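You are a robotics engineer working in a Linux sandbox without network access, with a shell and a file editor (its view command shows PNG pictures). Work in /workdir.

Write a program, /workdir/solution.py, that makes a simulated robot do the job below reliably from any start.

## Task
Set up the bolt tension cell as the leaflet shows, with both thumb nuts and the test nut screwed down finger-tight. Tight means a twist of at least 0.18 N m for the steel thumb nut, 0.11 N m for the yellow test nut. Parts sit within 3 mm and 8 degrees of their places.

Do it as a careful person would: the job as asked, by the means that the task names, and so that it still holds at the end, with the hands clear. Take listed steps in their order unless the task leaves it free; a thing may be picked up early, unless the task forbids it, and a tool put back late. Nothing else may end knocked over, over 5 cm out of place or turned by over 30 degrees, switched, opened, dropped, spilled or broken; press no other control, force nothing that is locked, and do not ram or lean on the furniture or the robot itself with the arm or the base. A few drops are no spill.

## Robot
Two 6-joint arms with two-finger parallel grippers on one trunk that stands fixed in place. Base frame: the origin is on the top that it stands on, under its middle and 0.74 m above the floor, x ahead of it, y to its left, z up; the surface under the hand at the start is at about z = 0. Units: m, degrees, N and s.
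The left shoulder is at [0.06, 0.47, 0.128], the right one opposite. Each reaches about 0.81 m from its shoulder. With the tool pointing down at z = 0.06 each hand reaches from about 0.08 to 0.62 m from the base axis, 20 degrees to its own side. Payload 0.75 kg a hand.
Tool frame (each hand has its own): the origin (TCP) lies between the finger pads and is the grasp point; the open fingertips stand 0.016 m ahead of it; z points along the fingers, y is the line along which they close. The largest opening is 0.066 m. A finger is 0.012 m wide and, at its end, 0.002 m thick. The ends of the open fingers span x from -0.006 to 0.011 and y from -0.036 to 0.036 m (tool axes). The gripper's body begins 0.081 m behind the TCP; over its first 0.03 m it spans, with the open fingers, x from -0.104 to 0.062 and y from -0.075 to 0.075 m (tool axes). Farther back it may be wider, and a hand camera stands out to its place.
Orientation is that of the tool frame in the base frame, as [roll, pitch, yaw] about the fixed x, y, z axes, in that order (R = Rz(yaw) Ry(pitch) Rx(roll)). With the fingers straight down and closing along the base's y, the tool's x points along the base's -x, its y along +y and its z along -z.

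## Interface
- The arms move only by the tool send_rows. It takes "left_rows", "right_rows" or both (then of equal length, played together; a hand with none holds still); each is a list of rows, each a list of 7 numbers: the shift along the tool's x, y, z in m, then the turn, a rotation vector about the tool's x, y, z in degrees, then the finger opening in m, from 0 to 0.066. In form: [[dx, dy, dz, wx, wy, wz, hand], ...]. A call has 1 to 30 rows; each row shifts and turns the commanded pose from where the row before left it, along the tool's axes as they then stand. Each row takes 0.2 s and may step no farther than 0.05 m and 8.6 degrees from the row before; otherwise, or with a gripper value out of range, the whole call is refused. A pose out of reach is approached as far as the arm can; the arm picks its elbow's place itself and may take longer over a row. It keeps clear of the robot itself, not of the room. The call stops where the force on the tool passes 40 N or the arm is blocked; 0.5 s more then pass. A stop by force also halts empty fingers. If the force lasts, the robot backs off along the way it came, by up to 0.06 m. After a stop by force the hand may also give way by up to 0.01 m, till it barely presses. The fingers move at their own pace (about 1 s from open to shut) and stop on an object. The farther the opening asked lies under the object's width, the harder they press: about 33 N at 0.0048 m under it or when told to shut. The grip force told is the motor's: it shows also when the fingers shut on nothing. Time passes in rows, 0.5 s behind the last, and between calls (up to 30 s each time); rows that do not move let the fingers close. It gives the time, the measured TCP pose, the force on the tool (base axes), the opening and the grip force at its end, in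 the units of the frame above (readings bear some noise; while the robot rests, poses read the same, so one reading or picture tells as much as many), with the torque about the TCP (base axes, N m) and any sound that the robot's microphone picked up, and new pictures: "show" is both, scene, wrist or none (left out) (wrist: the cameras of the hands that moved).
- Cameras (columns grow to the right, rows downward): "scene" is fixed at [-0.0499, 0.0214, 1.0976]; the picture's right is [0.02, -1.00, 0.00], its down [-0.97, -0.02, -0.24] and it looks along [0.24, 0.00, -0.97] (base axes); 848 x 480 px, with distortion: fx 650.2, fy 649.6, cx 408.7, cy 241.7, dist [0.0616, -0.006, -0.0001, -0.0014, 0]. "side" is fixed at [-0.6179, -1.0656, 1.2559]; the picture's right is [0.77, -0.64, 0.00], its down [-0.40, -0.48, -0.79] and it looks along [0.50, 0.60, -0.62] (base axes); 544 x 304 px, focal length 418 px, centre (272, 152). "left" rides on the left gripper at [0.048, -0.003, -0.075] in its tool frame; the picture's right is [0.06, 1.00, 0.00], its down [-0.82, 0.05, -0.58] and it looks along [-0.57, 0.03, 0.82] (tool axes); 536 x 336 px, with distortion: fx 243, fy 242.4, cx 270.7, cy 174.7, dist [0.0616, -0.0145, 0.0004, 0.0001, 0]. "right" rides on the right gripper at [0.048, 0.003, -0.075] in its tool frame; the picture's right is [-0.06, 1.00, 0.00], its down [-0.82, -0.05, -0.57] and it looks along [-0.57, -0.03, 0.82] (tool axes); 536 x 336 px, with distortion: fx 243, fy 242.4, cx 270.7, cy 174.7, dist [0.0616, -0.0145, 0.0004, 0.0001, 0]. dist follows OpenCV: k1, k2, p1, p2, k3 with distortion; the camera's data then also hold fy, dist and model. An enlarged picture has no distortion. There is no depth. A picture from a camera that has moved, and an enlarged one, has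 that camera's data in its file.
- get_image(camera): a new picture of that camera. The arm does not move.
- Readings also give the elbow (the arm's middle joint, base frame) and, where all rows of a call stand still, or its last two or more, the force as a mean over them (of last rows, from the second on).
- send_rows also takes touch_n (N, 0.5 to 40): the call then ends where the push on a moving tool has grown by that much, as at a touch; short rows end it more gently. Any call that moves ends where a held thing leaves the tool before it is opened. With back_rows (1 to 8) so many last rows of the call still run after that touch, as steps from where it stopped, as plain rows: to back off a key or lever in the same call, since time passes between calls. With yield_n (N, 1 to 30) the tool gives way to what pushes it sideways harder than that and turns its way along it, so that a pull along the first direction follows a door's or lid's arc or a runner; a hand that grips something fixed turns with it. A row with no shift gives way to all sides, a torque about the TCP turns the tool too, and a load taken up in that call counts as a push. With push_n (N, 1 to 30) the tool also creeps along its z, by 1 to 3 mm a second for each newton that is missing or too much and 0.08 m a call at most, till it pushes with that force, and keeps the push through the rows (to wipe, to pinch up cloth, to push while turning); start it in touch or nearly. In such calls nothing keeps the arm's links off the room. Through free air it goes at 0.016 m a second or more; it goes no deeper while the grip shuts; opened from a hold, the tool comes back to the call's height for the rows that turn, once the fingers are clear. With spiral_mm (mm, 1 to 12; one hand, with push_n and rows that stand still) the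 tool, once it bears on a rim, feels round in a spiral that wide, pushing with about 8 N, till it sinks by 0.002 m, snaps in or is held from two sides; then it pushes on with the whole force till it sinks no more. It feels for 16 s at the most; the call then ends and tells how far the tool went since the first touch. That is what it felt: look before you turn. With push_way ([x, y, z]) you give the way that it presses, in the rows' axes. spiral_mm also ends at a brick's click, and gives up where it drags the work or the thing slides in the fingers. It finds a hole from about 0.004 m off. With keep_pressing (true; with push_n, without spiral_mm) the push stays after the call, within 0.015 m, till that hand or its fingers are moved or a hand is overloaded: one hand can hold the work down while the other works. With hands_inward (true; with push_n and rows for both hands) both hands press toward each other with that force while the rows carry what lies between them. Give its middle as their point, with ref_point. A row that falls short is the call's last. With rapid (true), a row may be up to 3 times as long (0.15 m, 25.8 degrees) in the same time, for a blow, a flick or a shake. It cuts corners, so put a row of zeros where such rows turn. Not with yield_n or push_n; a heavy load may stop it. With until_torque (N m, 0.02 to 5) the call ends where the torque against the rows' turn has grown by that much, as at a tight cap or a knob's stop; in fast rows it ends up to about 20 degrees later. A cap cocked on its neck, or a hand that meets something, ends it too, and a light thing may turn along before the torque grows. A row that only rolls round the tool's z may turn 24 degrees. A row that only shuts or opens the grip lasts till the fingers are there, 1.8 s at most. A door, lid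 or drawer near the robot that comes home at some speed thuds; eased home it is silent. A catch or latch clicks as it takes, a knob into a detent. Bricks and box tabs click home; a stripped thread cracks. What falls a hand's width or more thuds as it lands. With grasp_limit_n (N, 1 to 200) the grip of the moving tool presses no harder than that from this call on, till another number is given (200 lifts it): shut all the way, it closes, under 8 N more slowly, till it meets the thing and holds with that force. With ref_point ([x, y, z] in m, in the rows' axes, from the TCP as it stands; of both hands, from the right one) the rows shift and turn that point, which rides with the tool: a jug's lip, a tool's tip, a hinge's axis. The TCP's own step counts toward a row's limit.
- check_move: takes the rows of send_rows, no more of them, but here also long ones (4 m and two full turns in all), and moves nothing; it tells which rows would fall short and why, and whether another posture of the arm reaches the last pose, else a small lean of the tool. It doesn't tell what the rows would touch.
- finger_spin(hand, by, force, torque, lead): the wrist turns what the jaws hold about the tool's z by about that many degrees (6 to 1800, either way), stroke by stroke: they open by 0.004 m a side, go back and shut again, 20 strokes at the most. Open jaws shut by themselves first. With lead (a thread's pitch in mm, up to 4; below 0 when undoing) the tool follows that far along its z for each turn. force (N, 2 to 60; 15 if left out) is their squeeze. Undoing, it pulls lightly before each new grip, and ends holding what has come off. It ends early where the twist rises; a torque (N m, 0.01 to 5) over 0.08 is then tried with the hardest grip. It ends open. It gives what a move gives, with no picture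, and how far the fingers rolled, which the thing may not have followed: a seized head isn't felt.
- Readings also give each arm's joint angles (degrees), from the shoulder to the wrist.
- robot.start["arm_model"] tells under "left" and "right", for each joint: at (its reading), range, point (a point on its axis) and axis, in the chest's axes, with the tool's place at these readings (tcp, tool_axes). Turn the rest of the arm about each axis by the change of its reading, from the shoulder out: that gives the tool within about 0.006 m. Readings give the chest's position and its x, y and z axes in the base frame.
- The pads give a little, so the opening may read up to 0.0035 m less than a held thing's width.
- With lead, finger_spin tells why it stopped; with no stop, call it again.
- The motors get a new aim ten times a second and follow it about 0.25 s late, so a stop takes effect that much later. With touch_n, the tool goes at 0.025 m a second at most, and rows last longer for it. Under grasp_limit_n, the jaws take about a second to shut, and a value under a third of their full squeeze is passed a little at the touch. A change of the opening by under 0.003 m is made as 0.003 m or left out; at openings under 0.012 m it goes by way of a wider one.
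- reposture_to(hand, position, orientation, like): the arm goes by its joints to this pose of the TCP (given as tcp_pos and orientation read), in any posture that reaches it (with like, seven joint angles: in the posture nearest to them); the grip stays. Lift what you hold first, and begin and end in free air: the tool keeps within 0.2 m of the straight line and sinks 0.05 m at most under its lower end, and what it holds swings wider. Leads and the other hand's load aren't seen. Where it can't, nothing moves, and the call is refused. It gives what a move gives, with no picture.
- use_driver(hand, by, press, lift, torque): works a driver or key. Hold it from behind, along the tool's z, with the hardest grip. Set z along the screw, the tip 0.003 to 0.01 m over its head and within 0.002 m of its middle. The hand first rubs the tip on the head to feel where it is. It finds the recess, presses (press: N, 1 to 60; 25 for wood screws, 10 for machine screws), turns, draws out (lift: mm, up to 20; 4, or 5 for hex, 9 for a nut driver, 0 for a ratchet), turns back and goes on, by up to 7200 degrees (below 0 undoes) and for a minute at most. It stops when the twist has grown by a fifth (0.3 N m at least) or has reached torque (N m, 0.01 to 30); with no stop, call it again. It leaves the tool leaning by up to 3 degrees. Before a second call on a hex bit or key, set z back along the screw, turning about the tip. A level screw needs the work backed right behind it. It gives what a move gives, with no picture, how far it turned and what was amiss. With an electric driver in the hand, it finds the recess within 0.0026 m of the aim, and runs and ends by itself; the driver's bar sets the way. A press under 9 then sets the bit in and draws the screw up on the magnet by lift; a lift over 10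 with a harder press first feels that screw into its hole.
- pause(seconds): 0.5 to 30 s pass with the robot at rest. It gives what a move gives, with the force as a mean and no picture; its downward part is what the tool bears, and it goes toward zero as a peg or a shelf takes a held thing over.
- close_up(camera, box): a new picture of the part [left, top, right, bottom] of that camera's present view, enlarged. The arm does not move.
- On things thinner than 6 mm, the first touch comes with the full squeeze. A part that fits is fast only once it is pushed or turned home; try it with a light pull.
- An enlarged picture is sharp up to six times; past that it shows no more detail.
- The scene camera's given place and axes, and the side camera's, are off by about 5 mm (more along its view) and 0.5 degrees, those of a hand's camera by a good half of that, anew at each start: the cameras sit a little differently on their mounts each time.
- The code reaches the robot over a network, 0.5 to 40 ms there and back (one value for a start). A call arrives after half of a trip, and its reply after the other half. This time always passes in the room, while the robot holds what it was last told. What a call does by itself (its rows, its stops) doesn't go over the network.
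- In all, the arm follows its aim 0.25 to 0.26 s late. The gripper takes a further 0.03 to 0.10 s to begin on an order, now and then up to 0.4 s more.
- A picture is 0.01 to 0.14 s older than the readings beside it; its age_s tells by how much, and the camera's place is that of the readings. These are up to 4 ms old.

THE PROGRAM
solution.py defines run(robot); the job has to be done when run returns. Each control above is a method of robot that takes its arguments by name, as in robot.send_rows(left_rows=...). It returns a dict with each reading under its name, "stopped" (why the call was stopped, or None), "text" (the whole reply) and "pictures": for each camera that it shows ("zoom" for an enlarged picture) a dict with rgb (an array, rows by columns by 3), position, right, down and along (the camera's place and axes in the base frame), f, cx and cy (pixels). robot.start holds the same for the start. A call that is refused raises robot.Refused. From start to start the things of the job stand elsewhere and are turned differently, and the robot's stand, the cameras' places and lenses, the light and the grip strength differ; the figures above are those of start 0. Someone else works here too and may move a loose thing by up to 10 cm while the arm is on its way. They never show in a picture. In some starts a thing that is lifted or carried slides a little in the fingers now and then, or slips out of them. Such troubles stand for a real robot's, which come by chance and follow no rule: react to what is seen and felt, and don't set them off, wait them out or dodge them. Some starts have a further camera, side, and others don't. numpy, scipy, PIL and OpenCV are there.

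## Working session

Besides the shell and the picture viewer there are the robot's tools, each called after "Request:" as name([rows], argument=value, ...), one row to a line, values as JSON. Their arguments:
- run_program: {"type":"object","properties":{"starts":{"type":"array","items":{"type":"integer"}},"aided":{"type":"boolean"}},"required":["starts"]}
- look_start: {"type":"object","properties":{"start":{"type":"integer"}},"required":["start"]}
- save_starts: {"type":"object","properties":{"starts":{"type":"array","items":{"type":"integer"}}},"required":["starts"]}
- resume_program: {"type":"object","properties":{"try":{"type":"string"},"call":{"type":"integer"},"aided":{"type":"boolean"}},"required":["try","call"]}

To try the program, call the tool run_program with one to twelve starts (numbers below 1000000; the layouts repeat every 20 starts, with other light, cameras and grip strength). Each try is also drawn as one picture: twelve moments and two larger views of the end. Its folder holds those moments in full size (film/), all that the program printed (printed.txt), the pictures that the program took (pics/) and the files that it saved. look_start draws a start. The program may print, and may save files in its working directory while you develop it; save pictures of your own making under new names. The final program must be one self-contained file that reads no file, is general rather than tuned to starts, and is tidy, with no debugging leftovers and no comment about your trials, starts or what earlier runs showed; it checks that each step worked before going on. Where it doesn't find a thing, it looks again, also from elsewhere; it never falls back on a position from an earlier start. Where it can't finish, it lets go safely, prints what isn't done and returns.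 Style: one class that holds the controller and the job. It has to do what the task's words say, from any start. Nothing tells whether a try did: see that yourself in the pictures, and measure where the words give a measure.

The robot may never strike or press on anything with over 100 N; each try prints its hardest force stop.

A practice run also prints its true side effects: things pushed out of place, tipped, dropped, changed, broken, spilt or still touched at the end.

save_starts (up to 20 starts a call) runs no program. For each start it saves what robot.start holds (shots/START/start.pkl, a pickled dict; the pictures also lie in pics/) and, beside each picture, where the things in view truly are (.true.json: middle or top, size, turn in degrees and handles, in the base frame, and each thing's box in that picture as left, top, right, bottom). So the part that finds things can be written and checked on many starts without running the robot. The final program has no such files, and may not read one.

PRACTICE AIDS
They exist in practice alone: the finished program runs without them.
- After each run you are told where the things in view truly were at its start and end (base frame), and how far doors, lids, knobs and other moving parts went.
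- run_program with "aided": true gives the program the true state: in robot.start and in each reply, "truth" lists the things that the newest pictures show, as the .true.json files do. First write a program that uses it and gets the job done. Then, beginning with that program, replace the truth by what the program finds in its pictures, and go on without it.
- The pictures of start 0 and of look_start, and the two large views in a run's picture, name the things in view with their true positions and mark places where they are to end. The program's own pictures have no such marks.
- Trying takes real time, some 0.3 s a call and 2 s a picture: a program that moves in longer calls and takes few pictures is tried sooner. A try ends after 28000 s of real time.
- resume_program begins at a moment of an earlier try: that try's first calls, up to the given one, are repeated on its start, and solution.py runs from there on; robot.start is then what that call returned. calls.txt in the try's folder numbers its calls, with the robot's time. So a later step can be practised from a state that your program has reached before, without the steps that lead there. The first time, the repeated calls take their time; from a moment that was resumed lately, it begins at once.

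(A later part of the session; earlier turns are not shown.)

```bash
cd /workdir; cat src/head.txt; cat src/core.py
```

```text
"""Builds the bolt tension cell as its leaflet shows and screws its three nuts down finger-tight.

Things are found by fitting models of their edges to pictures. The same fits, in the hand cameras,
teach where each soft arm really is. Every step is looked at afterwards; when one has gone wrong,
the hands are freed, the table is surveyed anew and the step is taken again. Lengths are in mm.
"""
from itertools import islice, product
from types import SimpleNamespace as Record

import cv2
import numpy as np
from scipy.spatial.transform import Rotation

DEG = np.pi / 180
X, Y, Z = np.eye(3)


# ------------------------------------------------------------------ poses

def turn(vector):
    return cv2.Rodrigues(np.asarray(vector, float))[0]


def turn_vector(R):
    return Rotation.from_matrix(R).as_rotvec()


def turn_onto(a, b):
    """The least turn that takes one unit vector to another."""
    axis = np.cross(a, b)
    return turn(axis * np.arctan2(np.linalg.norm(axis), a @ b) / (np.linalg.norm(axis) + 1e-12))


def frame(R=None, p=(0, 0, 0)):
    T = np.eye(4)
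    T[:3, :3] = np.eye(3) if R is None else R
    T[:3, 3] = p
    return T


def shift(x=0.0, y=0.0, z=0.0):
    return frame(p=(x, y, z))


def spin(axis, degrees):
    return frame(turn(axis * degrees * DEG))


def inverse(T):
    return frame(T[:3, :3].T, -T[:3, :3].T @ T[:3, 3])


def apply(T, points):
    return np.asarray(points, float) @ T[:3, :3].T + T[:3, 3]


def nudge(twist, pivot):
    """The motion that shifts by twist[:3] and turns by twist[3:] about the pivot."""
    R = turn(twist[3:])
    return frame(R, pivot + twist[:3] - R @ pivot)


def difference(A, B):
    """The twist, about B's origin, that takes B to A."""
    return np.r_[A[:3, 3] - B[:3, 3], turn_vector(A[:3, :3] @ B[:3, :3].T)]


def unit(v):
    return v / np.linalg.norm(v, axis=-1, keepdims=True)


def spread(x=0.0, y=0.0, z=0.0, rx=0.0, ry=0.0, rz=0.0, axes=None):
    """Columns of the twists by which a pose may be off (mm and degrees)."""
    sizes = np.array([x, y, z, rx * DEG, ry * DEG, rz * DEG])
    L = np.diag(sizes)[:, sizes > 0]
    return L if axes is None else np.kron(np.eye(2), axes[:3, :3]) @ L


# ------------------------------------------------------------------ shapes

def join(*pieces):
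    return {k: [e for p in pieces for e in p.get(k, [])] for k in ('lines', 'circles', 'walls', 'solids')}


def shape(*pieces):
    """Edges to be seen in pictures, and solids that hide them and stand in the hand's way."""
    return Record(**join(*pieces))


def circles(*rings, at=(0, 0)):
    return {'circles': [(np.array([*at, z]), r) for r, z in rings]}


def wall(r, z0, z1, at=(0, 0)):
    return {'walls': [(np.array(at, float), r, z0, z1)]}


def rectangle(a, b):
    return np.array([[a, b], [-a, b], [-a, -b], [a, -b]]) / 2


def hexagon(across):
    angles = (np.arange(6) * 60 + 30) * DEG
    return across / np.sqrt(3) * np.c_[np.cos(angles), np.sin(angles)]


def loop(polygon, *heights):
    return {'lines': [(np.r_[a, z], np.r_[b, z]) for z in heights
                      for a, b in zip(polygon, np.roll(polygon, -1, 0))]}


def posts(polygon, z0, z1):
    return {'lines': [(np.r_[a, z0], np.r_[a, z1]) for a in polygon]}


def solid(z0, z1, outer, *holes):
    """A slab between two heights; outlines are convex polygons or (radius, x, y)."""
    return {'solids': [(z0, z1, outer, holes)]}


def crossing(outline, origin, rays, t0, t1, grow):
    """Clips the ray intervals to an outline that is grown by a margin."""
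    o, d = origin[:, :2], rays[:, :2]
    if isinstance(outline, tuple):
        o = o - outline[1:]
        a = (d * d).sum(1) + 1e-12
        middle = -(o * d).sum(1) / a
        half = np.sqrt(np.maximum(middle ** 2 - ((o * o).sum(1) - (outline[0] + grow) ** 2) / a, 0))
        return np.maximum(t0, middle - half), np.minimum(t1, middle + half)
    normals = unit((np.roll(outline, -1, 0) - outline) @ [[0, -1], [1, 0]])
    rate = d @ normals.T + 1e-12
    t = ((outline * normals).sum(1) + grow - o @ normals.T) / rate
    return (np.maximum(t0, np.where(rate < 0, t, -np.inf).max(1)),
            np.minimum(t1, np.where(rate > 0, t, np.inf).min(1)))


def hidden(body, points, eye, margin=0.12):
    """Which points a body hides from the eye."""
    back = inverse(body.T)
    origin = apply(back, points)
    rays = apply(back, eye) - origin
    length = np.linalg.norm(rays, axis=1)
    rays /= length[:, None]
    inside = np.zeros(len(points))
    for z0, z1, outer, holes in body.shape.solids:
        ends = (np.array([[z0 + margin], [z1 - margin]]) - origin[:, 2]) / (rays[:, 2] + 1e-12)
        t0, t1 = crossing(outer, origin, rays, np.maximum(ends.min(0), 0), np.minimum(ends.max(0), length), -margin)
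        inside += np.maximum(t1 - t0, 0)
        for hole in holes:
            h0, h1 = crossing(hole, origin, rays, t0, t1, margin)
            inside -= np.maximum(h1 - h0, 0)
    return inside > 0.02


def outline_points(body, view, spacing):
    """Points and tangents, in the body's frame, along its edges about `spacing` pixels apart."""
    eye = apply(inverse(body.T), view.T[:3, 3])
    lines = list(body.shape.lines)
    for at, r, z0, z1 in body.shape.walls:
        way = eye[:2] - at
        far = np.linalg.norm(way)
        if far > 1.2 * r:
            for side in (-1, 1):
                angle = np.arctan2(way[1], way[0]) + side * np.arccos(r / far)
                foot = at + r * np.array([np.cos(angle), np.sin(angle)])
                lines.append((np.r_[foot, z0], np.r_[foot, z1]))
    points, tangents = [], []
    for a, b in lines:
        way = unit(b - a)
        nearest = a + way * np.clip((eye - a) @ way, 0, np.linalg.norm(b - a)) - eye
        seen = np.linalg.norm(np.cross(b - a, unit(nearest))) * view.f / np.linalg.norm(nearest)
        n = int(np.clip(seen / spacing, 1, 300))
        points.append(a + (np.arange(n)[:, None] + 0.5) / n * (b - a))
        tangents.append(np.tile(way, (n, 1)))
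    for centre, r in body.shape.circles:
        n = int(np.clip(6 * r * view.f / np.linalg.norm(centre - eye) / spacing, 10, 160))
        angles = np.arange(n) * 2 * np.pi / n
        points.append(centre + r * np.c_[np.cos(angles), np.sin(angles), np.zeros(n)])
        tangents.append(np.c_[-np.sin(angles), np.cos(angles), np.zeros(n)])
    groups = np.repeat(np.arange(len(points)), [len(p) for p in points])
    return np.vstack(points), np.vstack(tangents), groups


# ------------------------------------------------------------------ pictures

def make_view(picture):
    """A picture without distortion, with its camera's given pose in mm."""
    axes = np.array([picture['right'], picture['down'], picture['along']], float).T
    u, _, vt = np.linalg.svd(axes)
    rgb = np.ascontiguousarray(picture['rgb'])
    centre = np.array([picture['cx'], picture['cy']], float) - 0.5
    if picture.get('dist') is not None:
        K = np.array([[picture['f'], 0, centre[0]], [0, picture.get('fy', picture['f']), centre[1]], [0, 0, 1]])
        square = K.copy()
        square[1, 1] = picture['f']
        rgb = cv2.undistort(rgb, K, np.asarray(picture['dist'], float), None, square)
    return view_of(rgb, float(picture['f']), centre, frame(u @ vt, 1000 * np.asarray(picture['position'], float)))


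def view_of(rgb, f, centre, T):
    return Record(rgb=rgb, f=f, centre=centre, size=np.array(rgb.shape[1::-1]), T=T, shadow=None, only=None, cache={})


def project(view, points):
    local = apply(inverse(view.T), points)
    return local[..., :2] / np.maximum(local[..., 2:], 1e-3) * view.f + view.centre


def back_project(view, pixels, height):
    """Where the rays through these pixels meet a level plane."""
    pixels = np.asarray(pixels, float)
    rays = np.concatenate([(pixels - view.centre) / view.f, np.ones_like(pixels[..., :1])], -1) @ view.T[:3, :3].T
    return view.T[:3, 3] + rays * (height - view.T[2, 3]) / rays[..., 2:]


def smoothed(view, sigma):
    if sigma not in view.cache:
        tone = 16 * np.sqrt(view.rgb.astype(np.float32) + 6)
        view.cache[sigma] = cv2.GaussianBlur(tone, (0, 0), sigma)
    return view.cache[sigma]


def edge_field(view, sigma):
    """Per pixel, the edge direction as a doubled angle, near length 1 on clear edges."""
    if ('field', sigma) not in view.cache:
        image = smoothed(view, sigma)
        gx, gy = (cv2.Sobel(image, cv2.CV_32F, dx, 1 - dx, ksize=1) / 2 for dx in (1, 0))
        xx, yy, xy = (gx * gx).sum(2), (gy * gy).sum(2), (gx * gy).sum(2)
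        floor = max((5.0 / sigma) ** 2, 6 * np.median((xx + yy)[::4, ::4]))
        view.cache['field', sigma] = np.dstack([xx - yy, 2 * xy]) / (xx + yy + floor)[..., None]
    return view.cache['field', sigma]


def lookup(image, pixels):
    pixels = np.asarray(pixels, np.float32)
    return cv2.remap(image, pixels[..., 0], pixels[..., 1], cv2.INTER_LINEAR, borderMode=cv2.BORDER_REPLICATE)


def visible_edges(view, body, others=(), spacing=3.0, border=3):
    """The points of a body's edges that the view shows, with their pixels and image normals."""
    local, tangents, groups = outline_points(body, view, spacing)
    points = apply(body.T, local)
    pixels = project(view, points)
    along = project(view, points + 0.05 * tangents @ body.T[:3, :3].T) - pixels
    depth = (points - view.T[:3, 3]) @ view.T[:3, 2]
    keep = (depth > 20) & (pixels > border).all(1) & (pixels < view.size - 1 - border).all(1)
    keep &= np.linalg.norm(along, axis=1) * depth > 0.005 * view.f
    keep &= view.only is None or view.only is body
    if view.shadow is not None:
        column, row = pixels[keep].astype(int).T
        beside = np.abs(apply(inverse(view.T @ view.hand), points[keep])[:, 1]) > view.between
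        keep[keep] = ~(beside & (view.shadow[row, column] > 0))
    for other in [body] + [o for o in others if o is not body]:
        if keep.any():
            keep[keep] = ~hidden(other, points[keep], view.T[:3, 3])
    return Record(body=body, view=view, local=local[keep], pixels=pixels[keep], groups=groups[keep],
                  normals=unit(along[keep] @ [[0, 1], [-1, 0]]))


def doubled(normals):
    return np.c_[normals[:, 0] ** 2 - normals[:, 1] ** 2, 2 * normals[:, 0] * normals[:, 1]]


def support(edges, sigma=1.0):
    """Per edge point, how clearly the picture has an edge of that direction there (up to 1)."""
    if not len(edges.pixels):
        return np.zeros(0)
    return (lookup(edge_field(edges.view, sigma), edges.pixels[None])[0] * doubled(edges.normals)).sum(1)


def best_shifts(view, pixels, normals, reach, sigma, count=1):
    """The image shifts, within reach, at which edge points find the most support: (score, shift)."""
    field = edge_field(view, sigma)
    reach = int(reach)
    low = np.floor(pixels.min(0)).astype(int) - 1
    size = np.ceil(pixels.max(0)).astype(int) + 2 - low
    template = np.zeros((size[1], size[0], 2), np.float32)
    column, row = (np.rint(pixels).astype(int) - low).T
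    np.add.at(template, (row, column), doubled(normals) / len(pixels))
    corner = np.float32([[1, 0, reach - low[0]], [0, 1, reach - low[1]]])
    patch = cv2.warpAffine(field, corner, tuple(int(s) for s in size + 2 * reach), flags=cv2.INTER_NEAREST)
    scores = cv2.matchTemplate(patch, template, cv2.TM_CCORR)
    found = []
    for _ in range(count):
        _, score, _, at = cv2.minMaxLoc(scores)
        found.append((score, np.array(at, float) - reach))
        cv2.circle(scores, at, int(3 * sigma + 1), -1, -1)
    return found


def edge_candidates(edges, reach, sigma):
    """Along each normal, the offsets and strengths of the picture's edges."""
    step = max(0.5, sigma / 2)
    offsets = np.arange(-np.ceil(reach / step) - 2, np.ceil(reach / step) + 3) * step
    pixels = edges.pixels[:, None] + offsets[:, None] * edges.normals[:, None]
    side = edges.normals[:, None] @ [[0, 1], [-1, 0]] * sigma
    image = smoothed(edges.view, sigma)
    before, middle, after = (lookup(image, pixels + k * side) for k in (-1, 0, 1))
    profile = (before + middle + after) / 3
    across = np.linalg.norm(profile[:, 2:] - profile[:, :-2], axis=2) / (2 * step)
    lengthwise = np.linalg.norm(after - before, axis=2)[:, 2:-2] / (2 * sigma)
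    a, b, c = across[:, :-2], across[:, 1:-1], across[:, 2:]
    places = offsets[2:-2] + step * np.clip(0.5 * (a - c) / np.minimum(a - 2 * b + c, -1e-6), -0.5, 0.5)
    clear = np.maximum(b - 1.5 * lengthwise, 0) * sigma
    strength = np.where((b >= a) & (b > c), clear ** 2 / (clear ** 2 + 16) * (1 + clear / 20), 0)
    best = np.argsort(-strength, axis=1)[:, :5]
    return np.take_along_axis(places, best, 1), np.take_along_axis(strength, best, 1)


def fit(views, bodies, camera=None, windows=(6, 3, 1.5, 0.8), others=(), spacing=3.0):
    """Fits poses to the pictures' edges, from wide search windows (pixels) to narrow ones.

    Bodies with a `free` spread move, and so does the views' one camera if `camera` has one;
    each is drawn towards its `prior` pose. Returns the covariance of each one's twist.
    """
    movers = [b for b in [camera] + list(bodies) if b is not None and b.free is not None]
    starts = np.cumsum([0] + [m.free.shape[1] for m in movers])
    spans = {id(m): slice(a, b) for m, a, b in zip(movers, starts, starts[1:])}
    mounts = [inverse(camera.T) @ v.T for v in views] if camera else None
    information = np.eye(starts[-1])
    for window in windows:
        sigma = 0.8 if window < 2 else 1.2 if window < 5 else 2.0
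        found = [visible_edges(v, b, [*bodies, *others], spacing) for v in views for b in bodies]
        found = [e for e in found if len(e.pixels)]
        for e in found:
            e.places, e.strength = edge_candidates(e, 2.5 * window, sigma)
            e.share = 1 / np.sqrt(1 + np.bincount(e.groups)[e.groups] / 12)
        for width in window * np.array([1.0, 0.8, 0.65, 0.5]):
            information = np.eye(starts[-1])
            pull = np.concatenate([np.linalg.pinv(m.free) @ difference(m.prior, m.T) for m in movers])
            for e in found:
                points = apply(e.body.T, e.local)
                local = apply(inverse(e.view.T), points)
                flat = local[:, :2] / local[:, 2:]
                moved = ((flat * e.view.f + e.view.centre - e.pixels) * e.normals).sum(1)
                misses = e.places - moved[:, None]
                belief = e.strength * np.exp(-0.5 * (misses / width) ** 2)
                total = belief.sum(1)
                miss = (belief * misses).sum(1) / (total + 1e-9)
                weight = e.share * total / (total + 0.2) / (width + 0.3) ** 2
                slope = np.c_[e.normals, -(e.normals * flat).sum(1)] * e.view.f / local[:, 2:] @ e.view.T[:3, :3].T
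                J = np.zeros((len(points), starts[-1]))
                for mover, sign in ((e.body, 1), (camera, -1)):
                    if id(mover) in spans:
                        J[:, spans[id(mover)]] = sign * np.c_[slope, np.cross(points - mover.T[:3, 3], slope)] @ mover.free
                information += J.T @ (J * weight[:, None])
                pull += J.T @ (weight * miss)
            step = np.linalg.solve(information, pull)
            for m in movers:
                m.T = nudge(m.free @ step[spans[id(m)]], m.T[:3, 3]) @ m.T
            if camera:
                for view, mount in zip(views, mounts):
                    view.T = camera.T @ mount
    covariance = np.linalg.inv(information)
    for m in movers:
        m.covariance = m.free @ covariance[spans[id(m)], spans[id(m)]] @ m.free.T


def body_of(form, T, free=None, prior=None):
    return Record(shape=form, T=T.copy(), free=free, prior=T.copy() if prior is None else prior.copy())


def agreement(views, bodies, others=()):
    """The mean support of the bodies' edges and the number of points it rests on."""
    values = np.concatenate([support(visible_edges(v, b, [*bodies, *others])) for v in views for b in bodies])
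    return (float(values.mean()) if len(values) > 15 else 0.0), len(values)


def likeness(views, body, others):
    """As `agreement`, but half of it is for the direction with the least support: parallel lines are no part."""
    edges = [visible_edges(v, body, others) for v in views]
    normals, values = np.vstack([e.normals for e in edges]), np.concatenate([support(e) for e in edges])
    if len(values) <= 15:
        return 0.0, len(values)
    by_direction = np.linalg.solve(normals.T @ normals + np.eye(2), normals.T * values @ normals)
    return float(values.mean() + np.linalg.eigvals(by_direction).real.min()) / 2, len(values)


def best_fit(views, form, guesses, free, others=()):
    """The body fitted from whichever guess the first view bears out best, with its `match` and
    a `score` that also counts how much of it is seen."""
    def fitted(body, pictures, windows):
        fit(pictures, [body], None, windows, others)
        body.match, count = likeness(pictures, body, others)
        body.score = (body.match - 0.25) * count ** 0.5
        return body

    trials = [fitted(body_of(form, T, free), views[:1], (4, 2.5)) for T in guesses]
    return fitted(max(trials, key=lambda t: t.score), views, (3, 1.8, 1.1, 0.8))
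```

```bash
cd /workdir; cat src/shapes.py src/robot_model.py
```

```text
from core import *

# ------------------------------------------------------------------ the things of the job
# A part has its origin in its middle and its z along its bore or shank. The board and the base
# have theirs on the table, with x along the line of the studs.

BOARD_TOP, POCKET_FLOOR, BASE_TOP, STUD_TOP, BOLT_TOP, STUD = 12.0, 24.0, 34.0, 88.8, 107.6, 55.0


def tube(outer, bore, z0, z1, bevel, bore_bevel):
    rims = ((outer - bevel, 0), (outer, bevel), (bore + bore_bevel, 0), (bore, bore_bevel))
    waist = max(bevel, bore_bevel)
    return join(circles(*[rim for r, down in rims for rim in ((r, z0 + down), (r, z1 - down))]),
                wall(outer, z0 + bevel, z1 - bevel), solid(z0, z1, (outer - bevel, 0, 0), (bore + bore_bevel, 0, 0)),
                solid(z0 + waist, z1 - waist, (outer, 0, 0), (bore, 0, 0)))


def prism(outline, z0, z1, bevel, *holes):
    """A bevelled slab; `outline(inset)` gives its polygon."""
    return join(loop(outline(bevel), z0, z1), loop(outline(0), z0 + bevel, z1 - bevel),
                posts(outline(0), z0 + bevel, z1 - bevel), solid(z0, z1, outline(bevel), *holes),
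                solid(z0 + bevel, z1 - bevel, outline(0), *holes))


def box(a, b):
    return lambda inset: rectangle(a - 2 * inset, b - 2 * inset)


def nut(across):
    return lambda inset: hexagon(across - 2 * inset)


def pin(r, z0, z1, tip_r, tip_length, at=(0, 0)):
    return join(circles((tip_r, z1), (r, z1 - tip_length), at=at), wall(r, z0, z1 - tip_length, at),
                solid(z0, z1 - tip_length, (r, *at)), solid(z0, z1, (tip_r, *at)))


def block(a, b, x, y, top):
    return solid(BOARD_TOP, top, rectangle(a, b) + (x, y))


BOARD = shape(loop(rectangle(800, 260), BOARD_TOP), solid(0, BOARD_TOP, rectangle(800, 260)),
              loop(rectangle(170, 20) + (0, -117), BOARD_TOP),
              loop(rectangle(36, 36) + (-150, 50), 20), circles((11.5, 20), at=(-150, 50)), block(36, 36, -150, 50, 20),
              block(8, 50, 165, 55, 20), block(8, 50, 235, 55, 20),
              *[block(27, 27, x, y, 20) for x in (-74.5, 74.5) for y in (-39.5, 39.5)],
              *[pin(4, BOARD_TOP, 26, 3.2, 0.8, (x, -40)) for x in (-230, 230)],
              solid(BOARD_TOP, 21, (9, 150, -40)), solid(BOARD_TOP, 27, (5.5, 150, -40)))
BASE = shape(loop(rectangle(159.1, 89.1), BASE_TOP), loop(rectangle(160, 90), BASE_TOP - 0.7),
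             loop(rectangle(39.6, 31.6), BASE_TOP), loop(rectangle(36.8, 28.8), BASE_TOP - 1.5, POCKET_FLOOR),
             solid(BOARD_TOP, BASE_TOP - 1.5, rectangle(160, 90), rectangle(36.8, 28.8)),
             solid(BOARD_TOP, BASE_TOP - 0.7, rectangle(160, 90), rectangle(38.4, 30.4)),
             solid(BOARD_TOP, BASE_TOP, rectangle(159.1, 89.1), rectangle(39.6, 31.6)),
             *[pin(3.97, BASE_TOP, STUD_TOP, 2.63, 2.2, (x, 0)) for x in (-STUD, STUD)])
FITTINGS = shape({'solids': BOARD.solids[1:]})
TABLE = shape(solid(-30, 0, rectangle(3000, 3000)))
LEAFLET = shape(loop(rectangle(420, 305) + (0, 152.5), 0), solid(-30, -0.1, rectangle(420, 305) + (0, 152.5)))
LEAFLET_ON_BOARD = shift(y=139, z=1) @ spin(X, 59)


def part_kind(name, form, mass, grips, depth, step=15, flips=True, warm=False, sides=((0, 90),)):
    """`grips` are (turn, width) across it, `depth` is how far the fingertips go below its top, `step`
    the turn after which it looks the same, `flips` whether either end may be up, `warm` whether it is
    yellow or orange, and `sides` the (turn, tip) after which it lies on its side."""
    hull = np.array([(*p, z) for z0, z1, outer, holes in form.solids for z in (z0, z1)
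                     for outline in (outer, *holes) for p in points_along(outline)])
    faces = [(np.eye(4), range(0, step, 15 if step == 15 else 6))]
    faces += [(spin(Y, tip) @ spin(Z, turned), range(0, 180 if flips else 360, 10)) for turned, tip in sides]
    faces += [(spin(Y, 180), faces[0][1])] * (not flips and name != 'bolt')
    return Record(name=name, shape=form, hull=hull, height=float(np.ptp(hull[:, 2])), radius=np.linalg.norm(hull, axis=1).max(),
                  lever=np.abs(hull[:, :2]).max() if step > 15 else 3, mass=mass, grips=grips, depth=depth, step=step,
                  flips=flips, warm=warm, faces=faces)


def points_along(outline):
    if isinstance(outline, tuple):
        angles = np.arange(16) * np.pi / 8
        return outline[0] * np.c_[np.cos(angles), np.sin(angles)] + outline[1:]
    return np.vstack([np.linspace(a, b, 1 + int(np.linalg.norm(b - a) / 5), endpoint=False)
                      for a, b in zip(outline, np.roll(outline, -1, 0))])


def all_round(width, step=15, first=0):
    return [(yaw, width) for yaw in range(first, 360, step)]


HOLDER = part_kind('holder', shape(prism(box(36, 28), -12, 12, 0.55, hexagon(21)), loop(hexagon(21), 12),
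                                   loop(hexagon(18.8), 10.7), solid(-12, 4, rectangle(30, 26))),
                   0.17, all_round(28, 180) + all_round(36, 180, 90), 8.5, 180, False, sides=((0, 90), (90, 90)))
BOLT = part_kind('bolt', shape(prism(nut(18), -33.8, -26.2, 0.7), pin(5.85, -26.2, 33.8, 4.3, 2.4), circles((5.85, -26.2))),
                 0.07, all_round(12), 36, 60, False, True, ((0, 93),))
RING = part_kind('ring', shape(tube(22, 6.6, -11, 11, 0.7, 0.95),
                               circles((13, 11.1), (19.95, 11.1), (22.05, 7.8), (22.05, -7.8))),
                 0.23, all_round(43.4), 14, warm=True)
SLEEVE = part_kind('sleeve', shape(tube(8.98, 4.55, -18.5, 18.5, 0.6, 0.85)), 0.05, all_round(18), 16)
PLATE = part_kind('plate', shape(prism(box(140, 40), -5, 5, 0.45, (12.3, 0, 0), (5.3, STUD, 0), (5.3, -STUD, 0)),
                                 circles((12.3, 5), (11.5, 4)),
                                 *[circles((5.3, 5), (4.45, 4), at=(x, 0)) for x in (-STUD, STUD)]),
                  0.4, all_round(40, 180), 8, 180, sides=())
THUMB_NUT = part_kind('thumb nut', shape(tube(13.05, 4.22, -3.5, 7.55, 0.6, 0.38), tube(7.5, 4.22, -7.55, -3.5, 0.4, 0.38)),
                      0.04, all_round(26), 10, flips=False)
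BUSH = part_kind('bush', shape(tube(11.12, 6.6, -12, 12, 0.6, 1.0)), 0.05, all_round(22), 8, warm=True)
WASHER = part_kind('washer', shape(tube(13.95, 6.6, -2, 2, 0.4, 0.45)), 0.01, all_round(27.4), 6.5, sides=())
TEST_NUT = part_kind('test nut', shape(prism(nut(18), -5.4, 5.4, 0.55, (6.95, 0, 0)), solid(-4.5, 4.5, hexagon(17), (5.33, 0, 0)),
                                       circles((6.95, 5.4), (6.95, -5.4), (5.33, 4.5), (5.33, -4.5))),
                     0.02, all_round(18, 60, 30) + all_round(20.8, 60), 8, 60, warm=True)


def step_for(kind, entry, seat, x=0.0, guide=None, lead=0.0, tight=0.0):
    """`entry` and `seat` are the heights of the part's underside where it first meets the cell and where it
    ends, `x` its place along the studs' line, `guide` the kind of part that it goes in or on, if not the
    base. A nut has its thread's `lead` in mm and is `tight` at that many N m."""
    return Record(kind=kind, entry=entry + kind.height / 2, seat=seat + kind.height / 2, x=x, guide=guide,
                  lead=lead, tight=tight, done=False)


def leaflet_steps():
    return [step_for(HOLDER, BASE_TOP, POCKET_FLOOR),
            step_for(BOLT, 48.0, 40.0, guide=HOLDER),
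            step_for(RING, BOLT_TOP, 48.0, guide=BOLT),
            *[step_for(SLEEVE, STUD_TOP, BASE_TOP, x) for x in (-STUD, STUD)],
            step_for(PLATE, STUD_TOP, 71.0),
            *[step_for(THUMB_NUT, STUD_TOP, 81.0, x, lead=1.25, tight=0.18) for x in (-STUD, STUD)],
            step_for(BUSH, BOLT_TOP, 70.0, guide=BOLT),
            step_for(WASHER, BOLT_TOP, 94.0, guide=BOLT),
            step_for(TEST_NUT, BOLT_TOP, 98.0, guide=BOLT, lead=1.75, tight=0.11)]
from core import *

# ------------------------------------------------------------------ the arms

SHOULDERS = {'left': np.array([60.0, 470, 128]), 'right': np.array([60.0, -470, 128])}
JOINT_AXES = (Z, Y, Y, Z, Y, Z)
LINKS = np.array([[0, 0, 0], [59.5, 0, 300], [0, 0, 300], [0, 0, 0], [0, 0, 0], [0, 0, 200]])
JOINT_LOW = np.array([-170, -100, 24, -170, 12, -170]) * DEG
JOINT_HIGH = np.array([170, 66, 168, 170, 122, 170]) * DEG
DOWN = frame(np.diag([-1.0, 1, -1]))
WIDEST = 66.0

JOINT_SCATTER = 0.1 * DEG
JOINT_CHOICES = np.array(list(np.ndindex(*[2] * 6))[1:])

# Sizes of the terms of error_terms; the last six change from posture to posture.
ERROR_SIZES = np.r_[[2.0] * 6, [0.8] * 5, 0.6, 0.6, 2, 2, 10, 10, 5, [0.6] * 3, [0.25] * 3]
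# How much they seem to change when the board has been pushed.
BOARD_PUSHED = np.r_[1.0, [0] * 14, 7, 7, [0] * 7]

# Corners of a finger's outline as the hand camera sees it; y counts outward from the pad.
FINGER = np.array([[12.3, 11.42, -6.47], [8.45, 0.06, 15.33], [-1.69, -0.13, 14.75], [-23.67, 6.1, -45.31]])
FINGER_SHADOW = np.array([[14.8, 400, -20.7], [14.8, 18.8, -20.7], *FINGER[1:3], [-33, 8.6, -70], [-33, 400, -70]])

# Points over the gripper's rail, the bracket on its back, its camera and the wrist.
HAND_BODY = np.array([*product(np.linspace(-36, 36, 6), np.linspace(-75, 75, 11), (-81, -111)),
                      *product(np.linspace(-110, -50, 5), np.linspace(-29, 29, 5), (-83, -110, -138)),
                      *product((38, 52, 66), (-28, -14, 0, 14, 28), (-64, -88, -111)),
                      *product((-48, 0, 48), (-48, 0, 48), (-150, -195, -240))])

# The camera's mast, which leans back, and the arms' pedestals.
STAND = shape(solid(0, 115, (50, 0, 0)), solid(115, 200, (36, -16, 0)), solid(200, 500, (50, -65, 0)),
              *[solid(0, top, (r, x, y)) for x, y, _ in SHOULDERS.values() for r, top in ((105, 15), (66, 150))])


def chain(side, q):
    """The tool's pose at these joint angles, and a point on each joint's axis and its direction."""
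    R, p = np.eye(3), SHOULDERS[side]
    points, axes = [], []
    for angle, axis, link in zip(q, JOINT_AXES, LINKS):
        points.append(p)
        axes.append(R @ axis)
        R = R @ turn(axis * angle)
        p = p + R @ link
    return frame(R, p), points, axes


def joints_for(side, poses):
    """The joint angles for one pose or many; the elbow is straight for those out of reach."""
    poses = np.asarray(poses)
    wrist = poses[..., :3, 3] - poses[..., :3, 2] * LINKS[5, 2] - SHOULDERS[side]
    upper, fore, crank = np.linalg.norm(LINKS[1]), LINKS[2, 2], np.arctan2(LINKS[1, 0], LINKS[1, 2])
    bend = np.arccos(np.clip(((wrist ** 2).sum(-1) - upper ** 2 - fore ** 2) / (2 * upper * fore), -1, 1))
    swing = np.arctan2(wrist[..., 1], wrist[..., 0])
    lean = (np.arctan2(np.hypot(wrist[..., 0], wrist[..., 1]), wrist[..., 2])
            - np.arctan2(fore * np.sin(bend), upper + fore * np.cos(bend)))
    forearm = Rotation.from_euler('ZY', np.stack([swing, lean + bend], -1).reshape(-1, 2)).as_matrix()
    M = (forearm.transpose(0, 2, 1) @ poses[..., :3, :3].reshape(-1, 3, 3)).reshape(poses.shape[:-2] + (3, 3))
    return np.stack([swing, lean - crank, bend + crank, np.arctan2(M[..., 1, 2], M[..., 0, 2]),
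                     np.arccos(np.clip(M[..., 2, 2], -1, 1)), np.arctan2(M[..., 2, 1], -M[..., 2, 0])], -1)


def joint_room(q):
    """Degrees left to the nearest joint limit."""
    return np.minimum(q - JOINT_LOW, JOINT_HIGH - q).min(-1) / DEG


def joint_lag(side, q, load):
    """How far each joint's command has to lead it while it turns backward and forward, with a load in kg."""
    T, points, axes = chain(side, q)
    elbow, tool = (np.cross(p - points[1], -Z) @ axes[1] / 300 for p in (points[2], T[:3, 3]))
    backward = [-0.16, -0.89 - 1.24 * elbow - (0.51 + 0.95 * load) * tool, -0.78 - 0.4 * load, -0.2, -0.27, -0.22]
    forward = [0.18, 0.3 - 0.29 * elbow - (0.24 + 0.3 * load) * tool, 0.1, 0.2, 0.24, 0.22]
    return np.array([backward, forward]) * DEG


def error_terms(side, q):
    """Twists of the tool per unit of joint offset, sag, stand tilt, link length, stand shift and the rest."""
    T, points, axes = chain(side, q)
    tcp = T[:3, 3]

    def about(axis, point):
        return np.r_[np.cross(axis, tcp - point), axis] * DEG

    joints = [about(a, p) for a, p in zip(axes, points)]
    loads = ((1, points[2]), (1, points[3]), (2, points[3]), (3, tcp), (4, tcp))
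    sags = [joints[j] * (np.cross(Z, load - points[j]) @ axes[j]) / 300 for j, load in loads]
    lengths = [np.r_[unit(points[j + 1] - points[j]), 0, 0, 0] for j in (1, 2)]
    return np.array([*joints, *sags, about(X, points[0]), about(Y, points[0]), *lengths,
                     *np.eye(6)[:3], *np.eye(6)[:3], *(np.eye(6)[3:] * DEG)]).T


def both_fingers(points, opening):
    return [(np.asarray(points) + [0, opening / 2, 0]) * [1, side, 1] for side in (-1, 1)]


def hand_points(opening):
    """Points over the fingers and the rest of the hand, in the tool's frame."""
    finger = []
    for back in (0, 3, 6, 10, 15, 21, 28, 36, 45, 55, 66, 78, 90):
        xs = np.linspace(-2.5 - 0.37 * back, 9 + 0.18 * back, 3 + back // 12)
        ys = np.linspace(0.1 * max(back - 15, 0), 2 + 0.48 * back, 2 + back // 15)
        finger += [(x, y, 15.6 - back) for x in xs for y in ys]
    return np.vstack(both_fingers(finger, opening) + [HAND_BODY])


def blend(A, B, share):
    return nudge(difference(B, A) * share, A[:3, 3]) @ A


def between(side, A, B, share):
    """A pose on the straight line from A to B, turned as the joints would turn it."""
    q0, q1 = joints_for(side, [A, B])
    return frame(chain(side, q0 + share * (q1 - q0))[0][:3, :3], A[:3, 3] + share * (B - A)[:3, 3])


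def within_reach(side, pose):
    """The pose, leant towards or away from the shoulder as little as the arm needs to get there."""
    axis = unit(np.cross(pose[:3, 3] - SHOULDERS[side], Z))
    leant = np.array([nudge(np.r_[0, 0, 0, axis * a * DEG], pose[:3, 3]) @ pose for a in sorted(range(-30, 31, 3), key=abs)])
    return leant[np.argmax(np.minimum(joint_room(joints_for(side, leant)), 3))]


def detours(poses, points, obstacles, way, margin):
    """How far points that ride with each pose of a path, and with its neighbours, have to go this way to be clear."""
    clouds = np.array([apply(pose, points) for pose in poses])
    sizes, close = np.zeros(len(poses)), np.arange(len(poses))
    while len(close) and sizes.max() < 220:
        moved = clouds[close] + sizes[close, None, None] * way
        close = close[np.min([gap(b, moved).min(1) for b in obstacles], 0) < margin]
        sizes[close] += 8
    return np.max([sizes, np.r_[sizes[1:], 0], np.r_[0, sizes[:-1]]], 0)


def arch(heights):
    """The lowest arch over these heights: the indices of its corners, and its own heights."""
    corners = [0]
    while corners[-1] < len(heights) - 1:
        k = corners[-1]
        slopes = (heights[k + 1:] - heights[k]) / np.arange(1, len(heights) - k)
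        corners.append(len(heights) - 1 - int(np.argmax(slopes[::-1])))
    return set(corners), np.interp(range(len(heights)), corners, heights[corners])


def raised(T, height):
    return shift(z=height) @ T


def tilt(T):
    return float(np.arccos(np.clip(T[2, 2], -1, 1)) / DEG)


def outside(outline, points):
    """How far points lie outside an outline, seen along z."""
    if isinstance(outline, tuple):
        return np.hypot(points[..., 0] - outline[1], points[..., 1] - outline[2]) - outline[0]
    normals = unit((np.roll(outline, -1, 0) - outline) @ [[0, -1], [1, 0]])
    return (points[..., :2] @ normals.T - (outline * normals).sum(1)).max(-1)


def gap(body, points):
    """The distance of each point from a body's solids, holes left aside; below zero inside."""
    local = apply(inverse(body.T), points)
    return np.min([np.maximum(outside(outer, local), np.maximum(z0 - local[..., 2], local[..., 2] - z1))
                   for z0, z1, outer, _ in body.shape.solids], 0)
```

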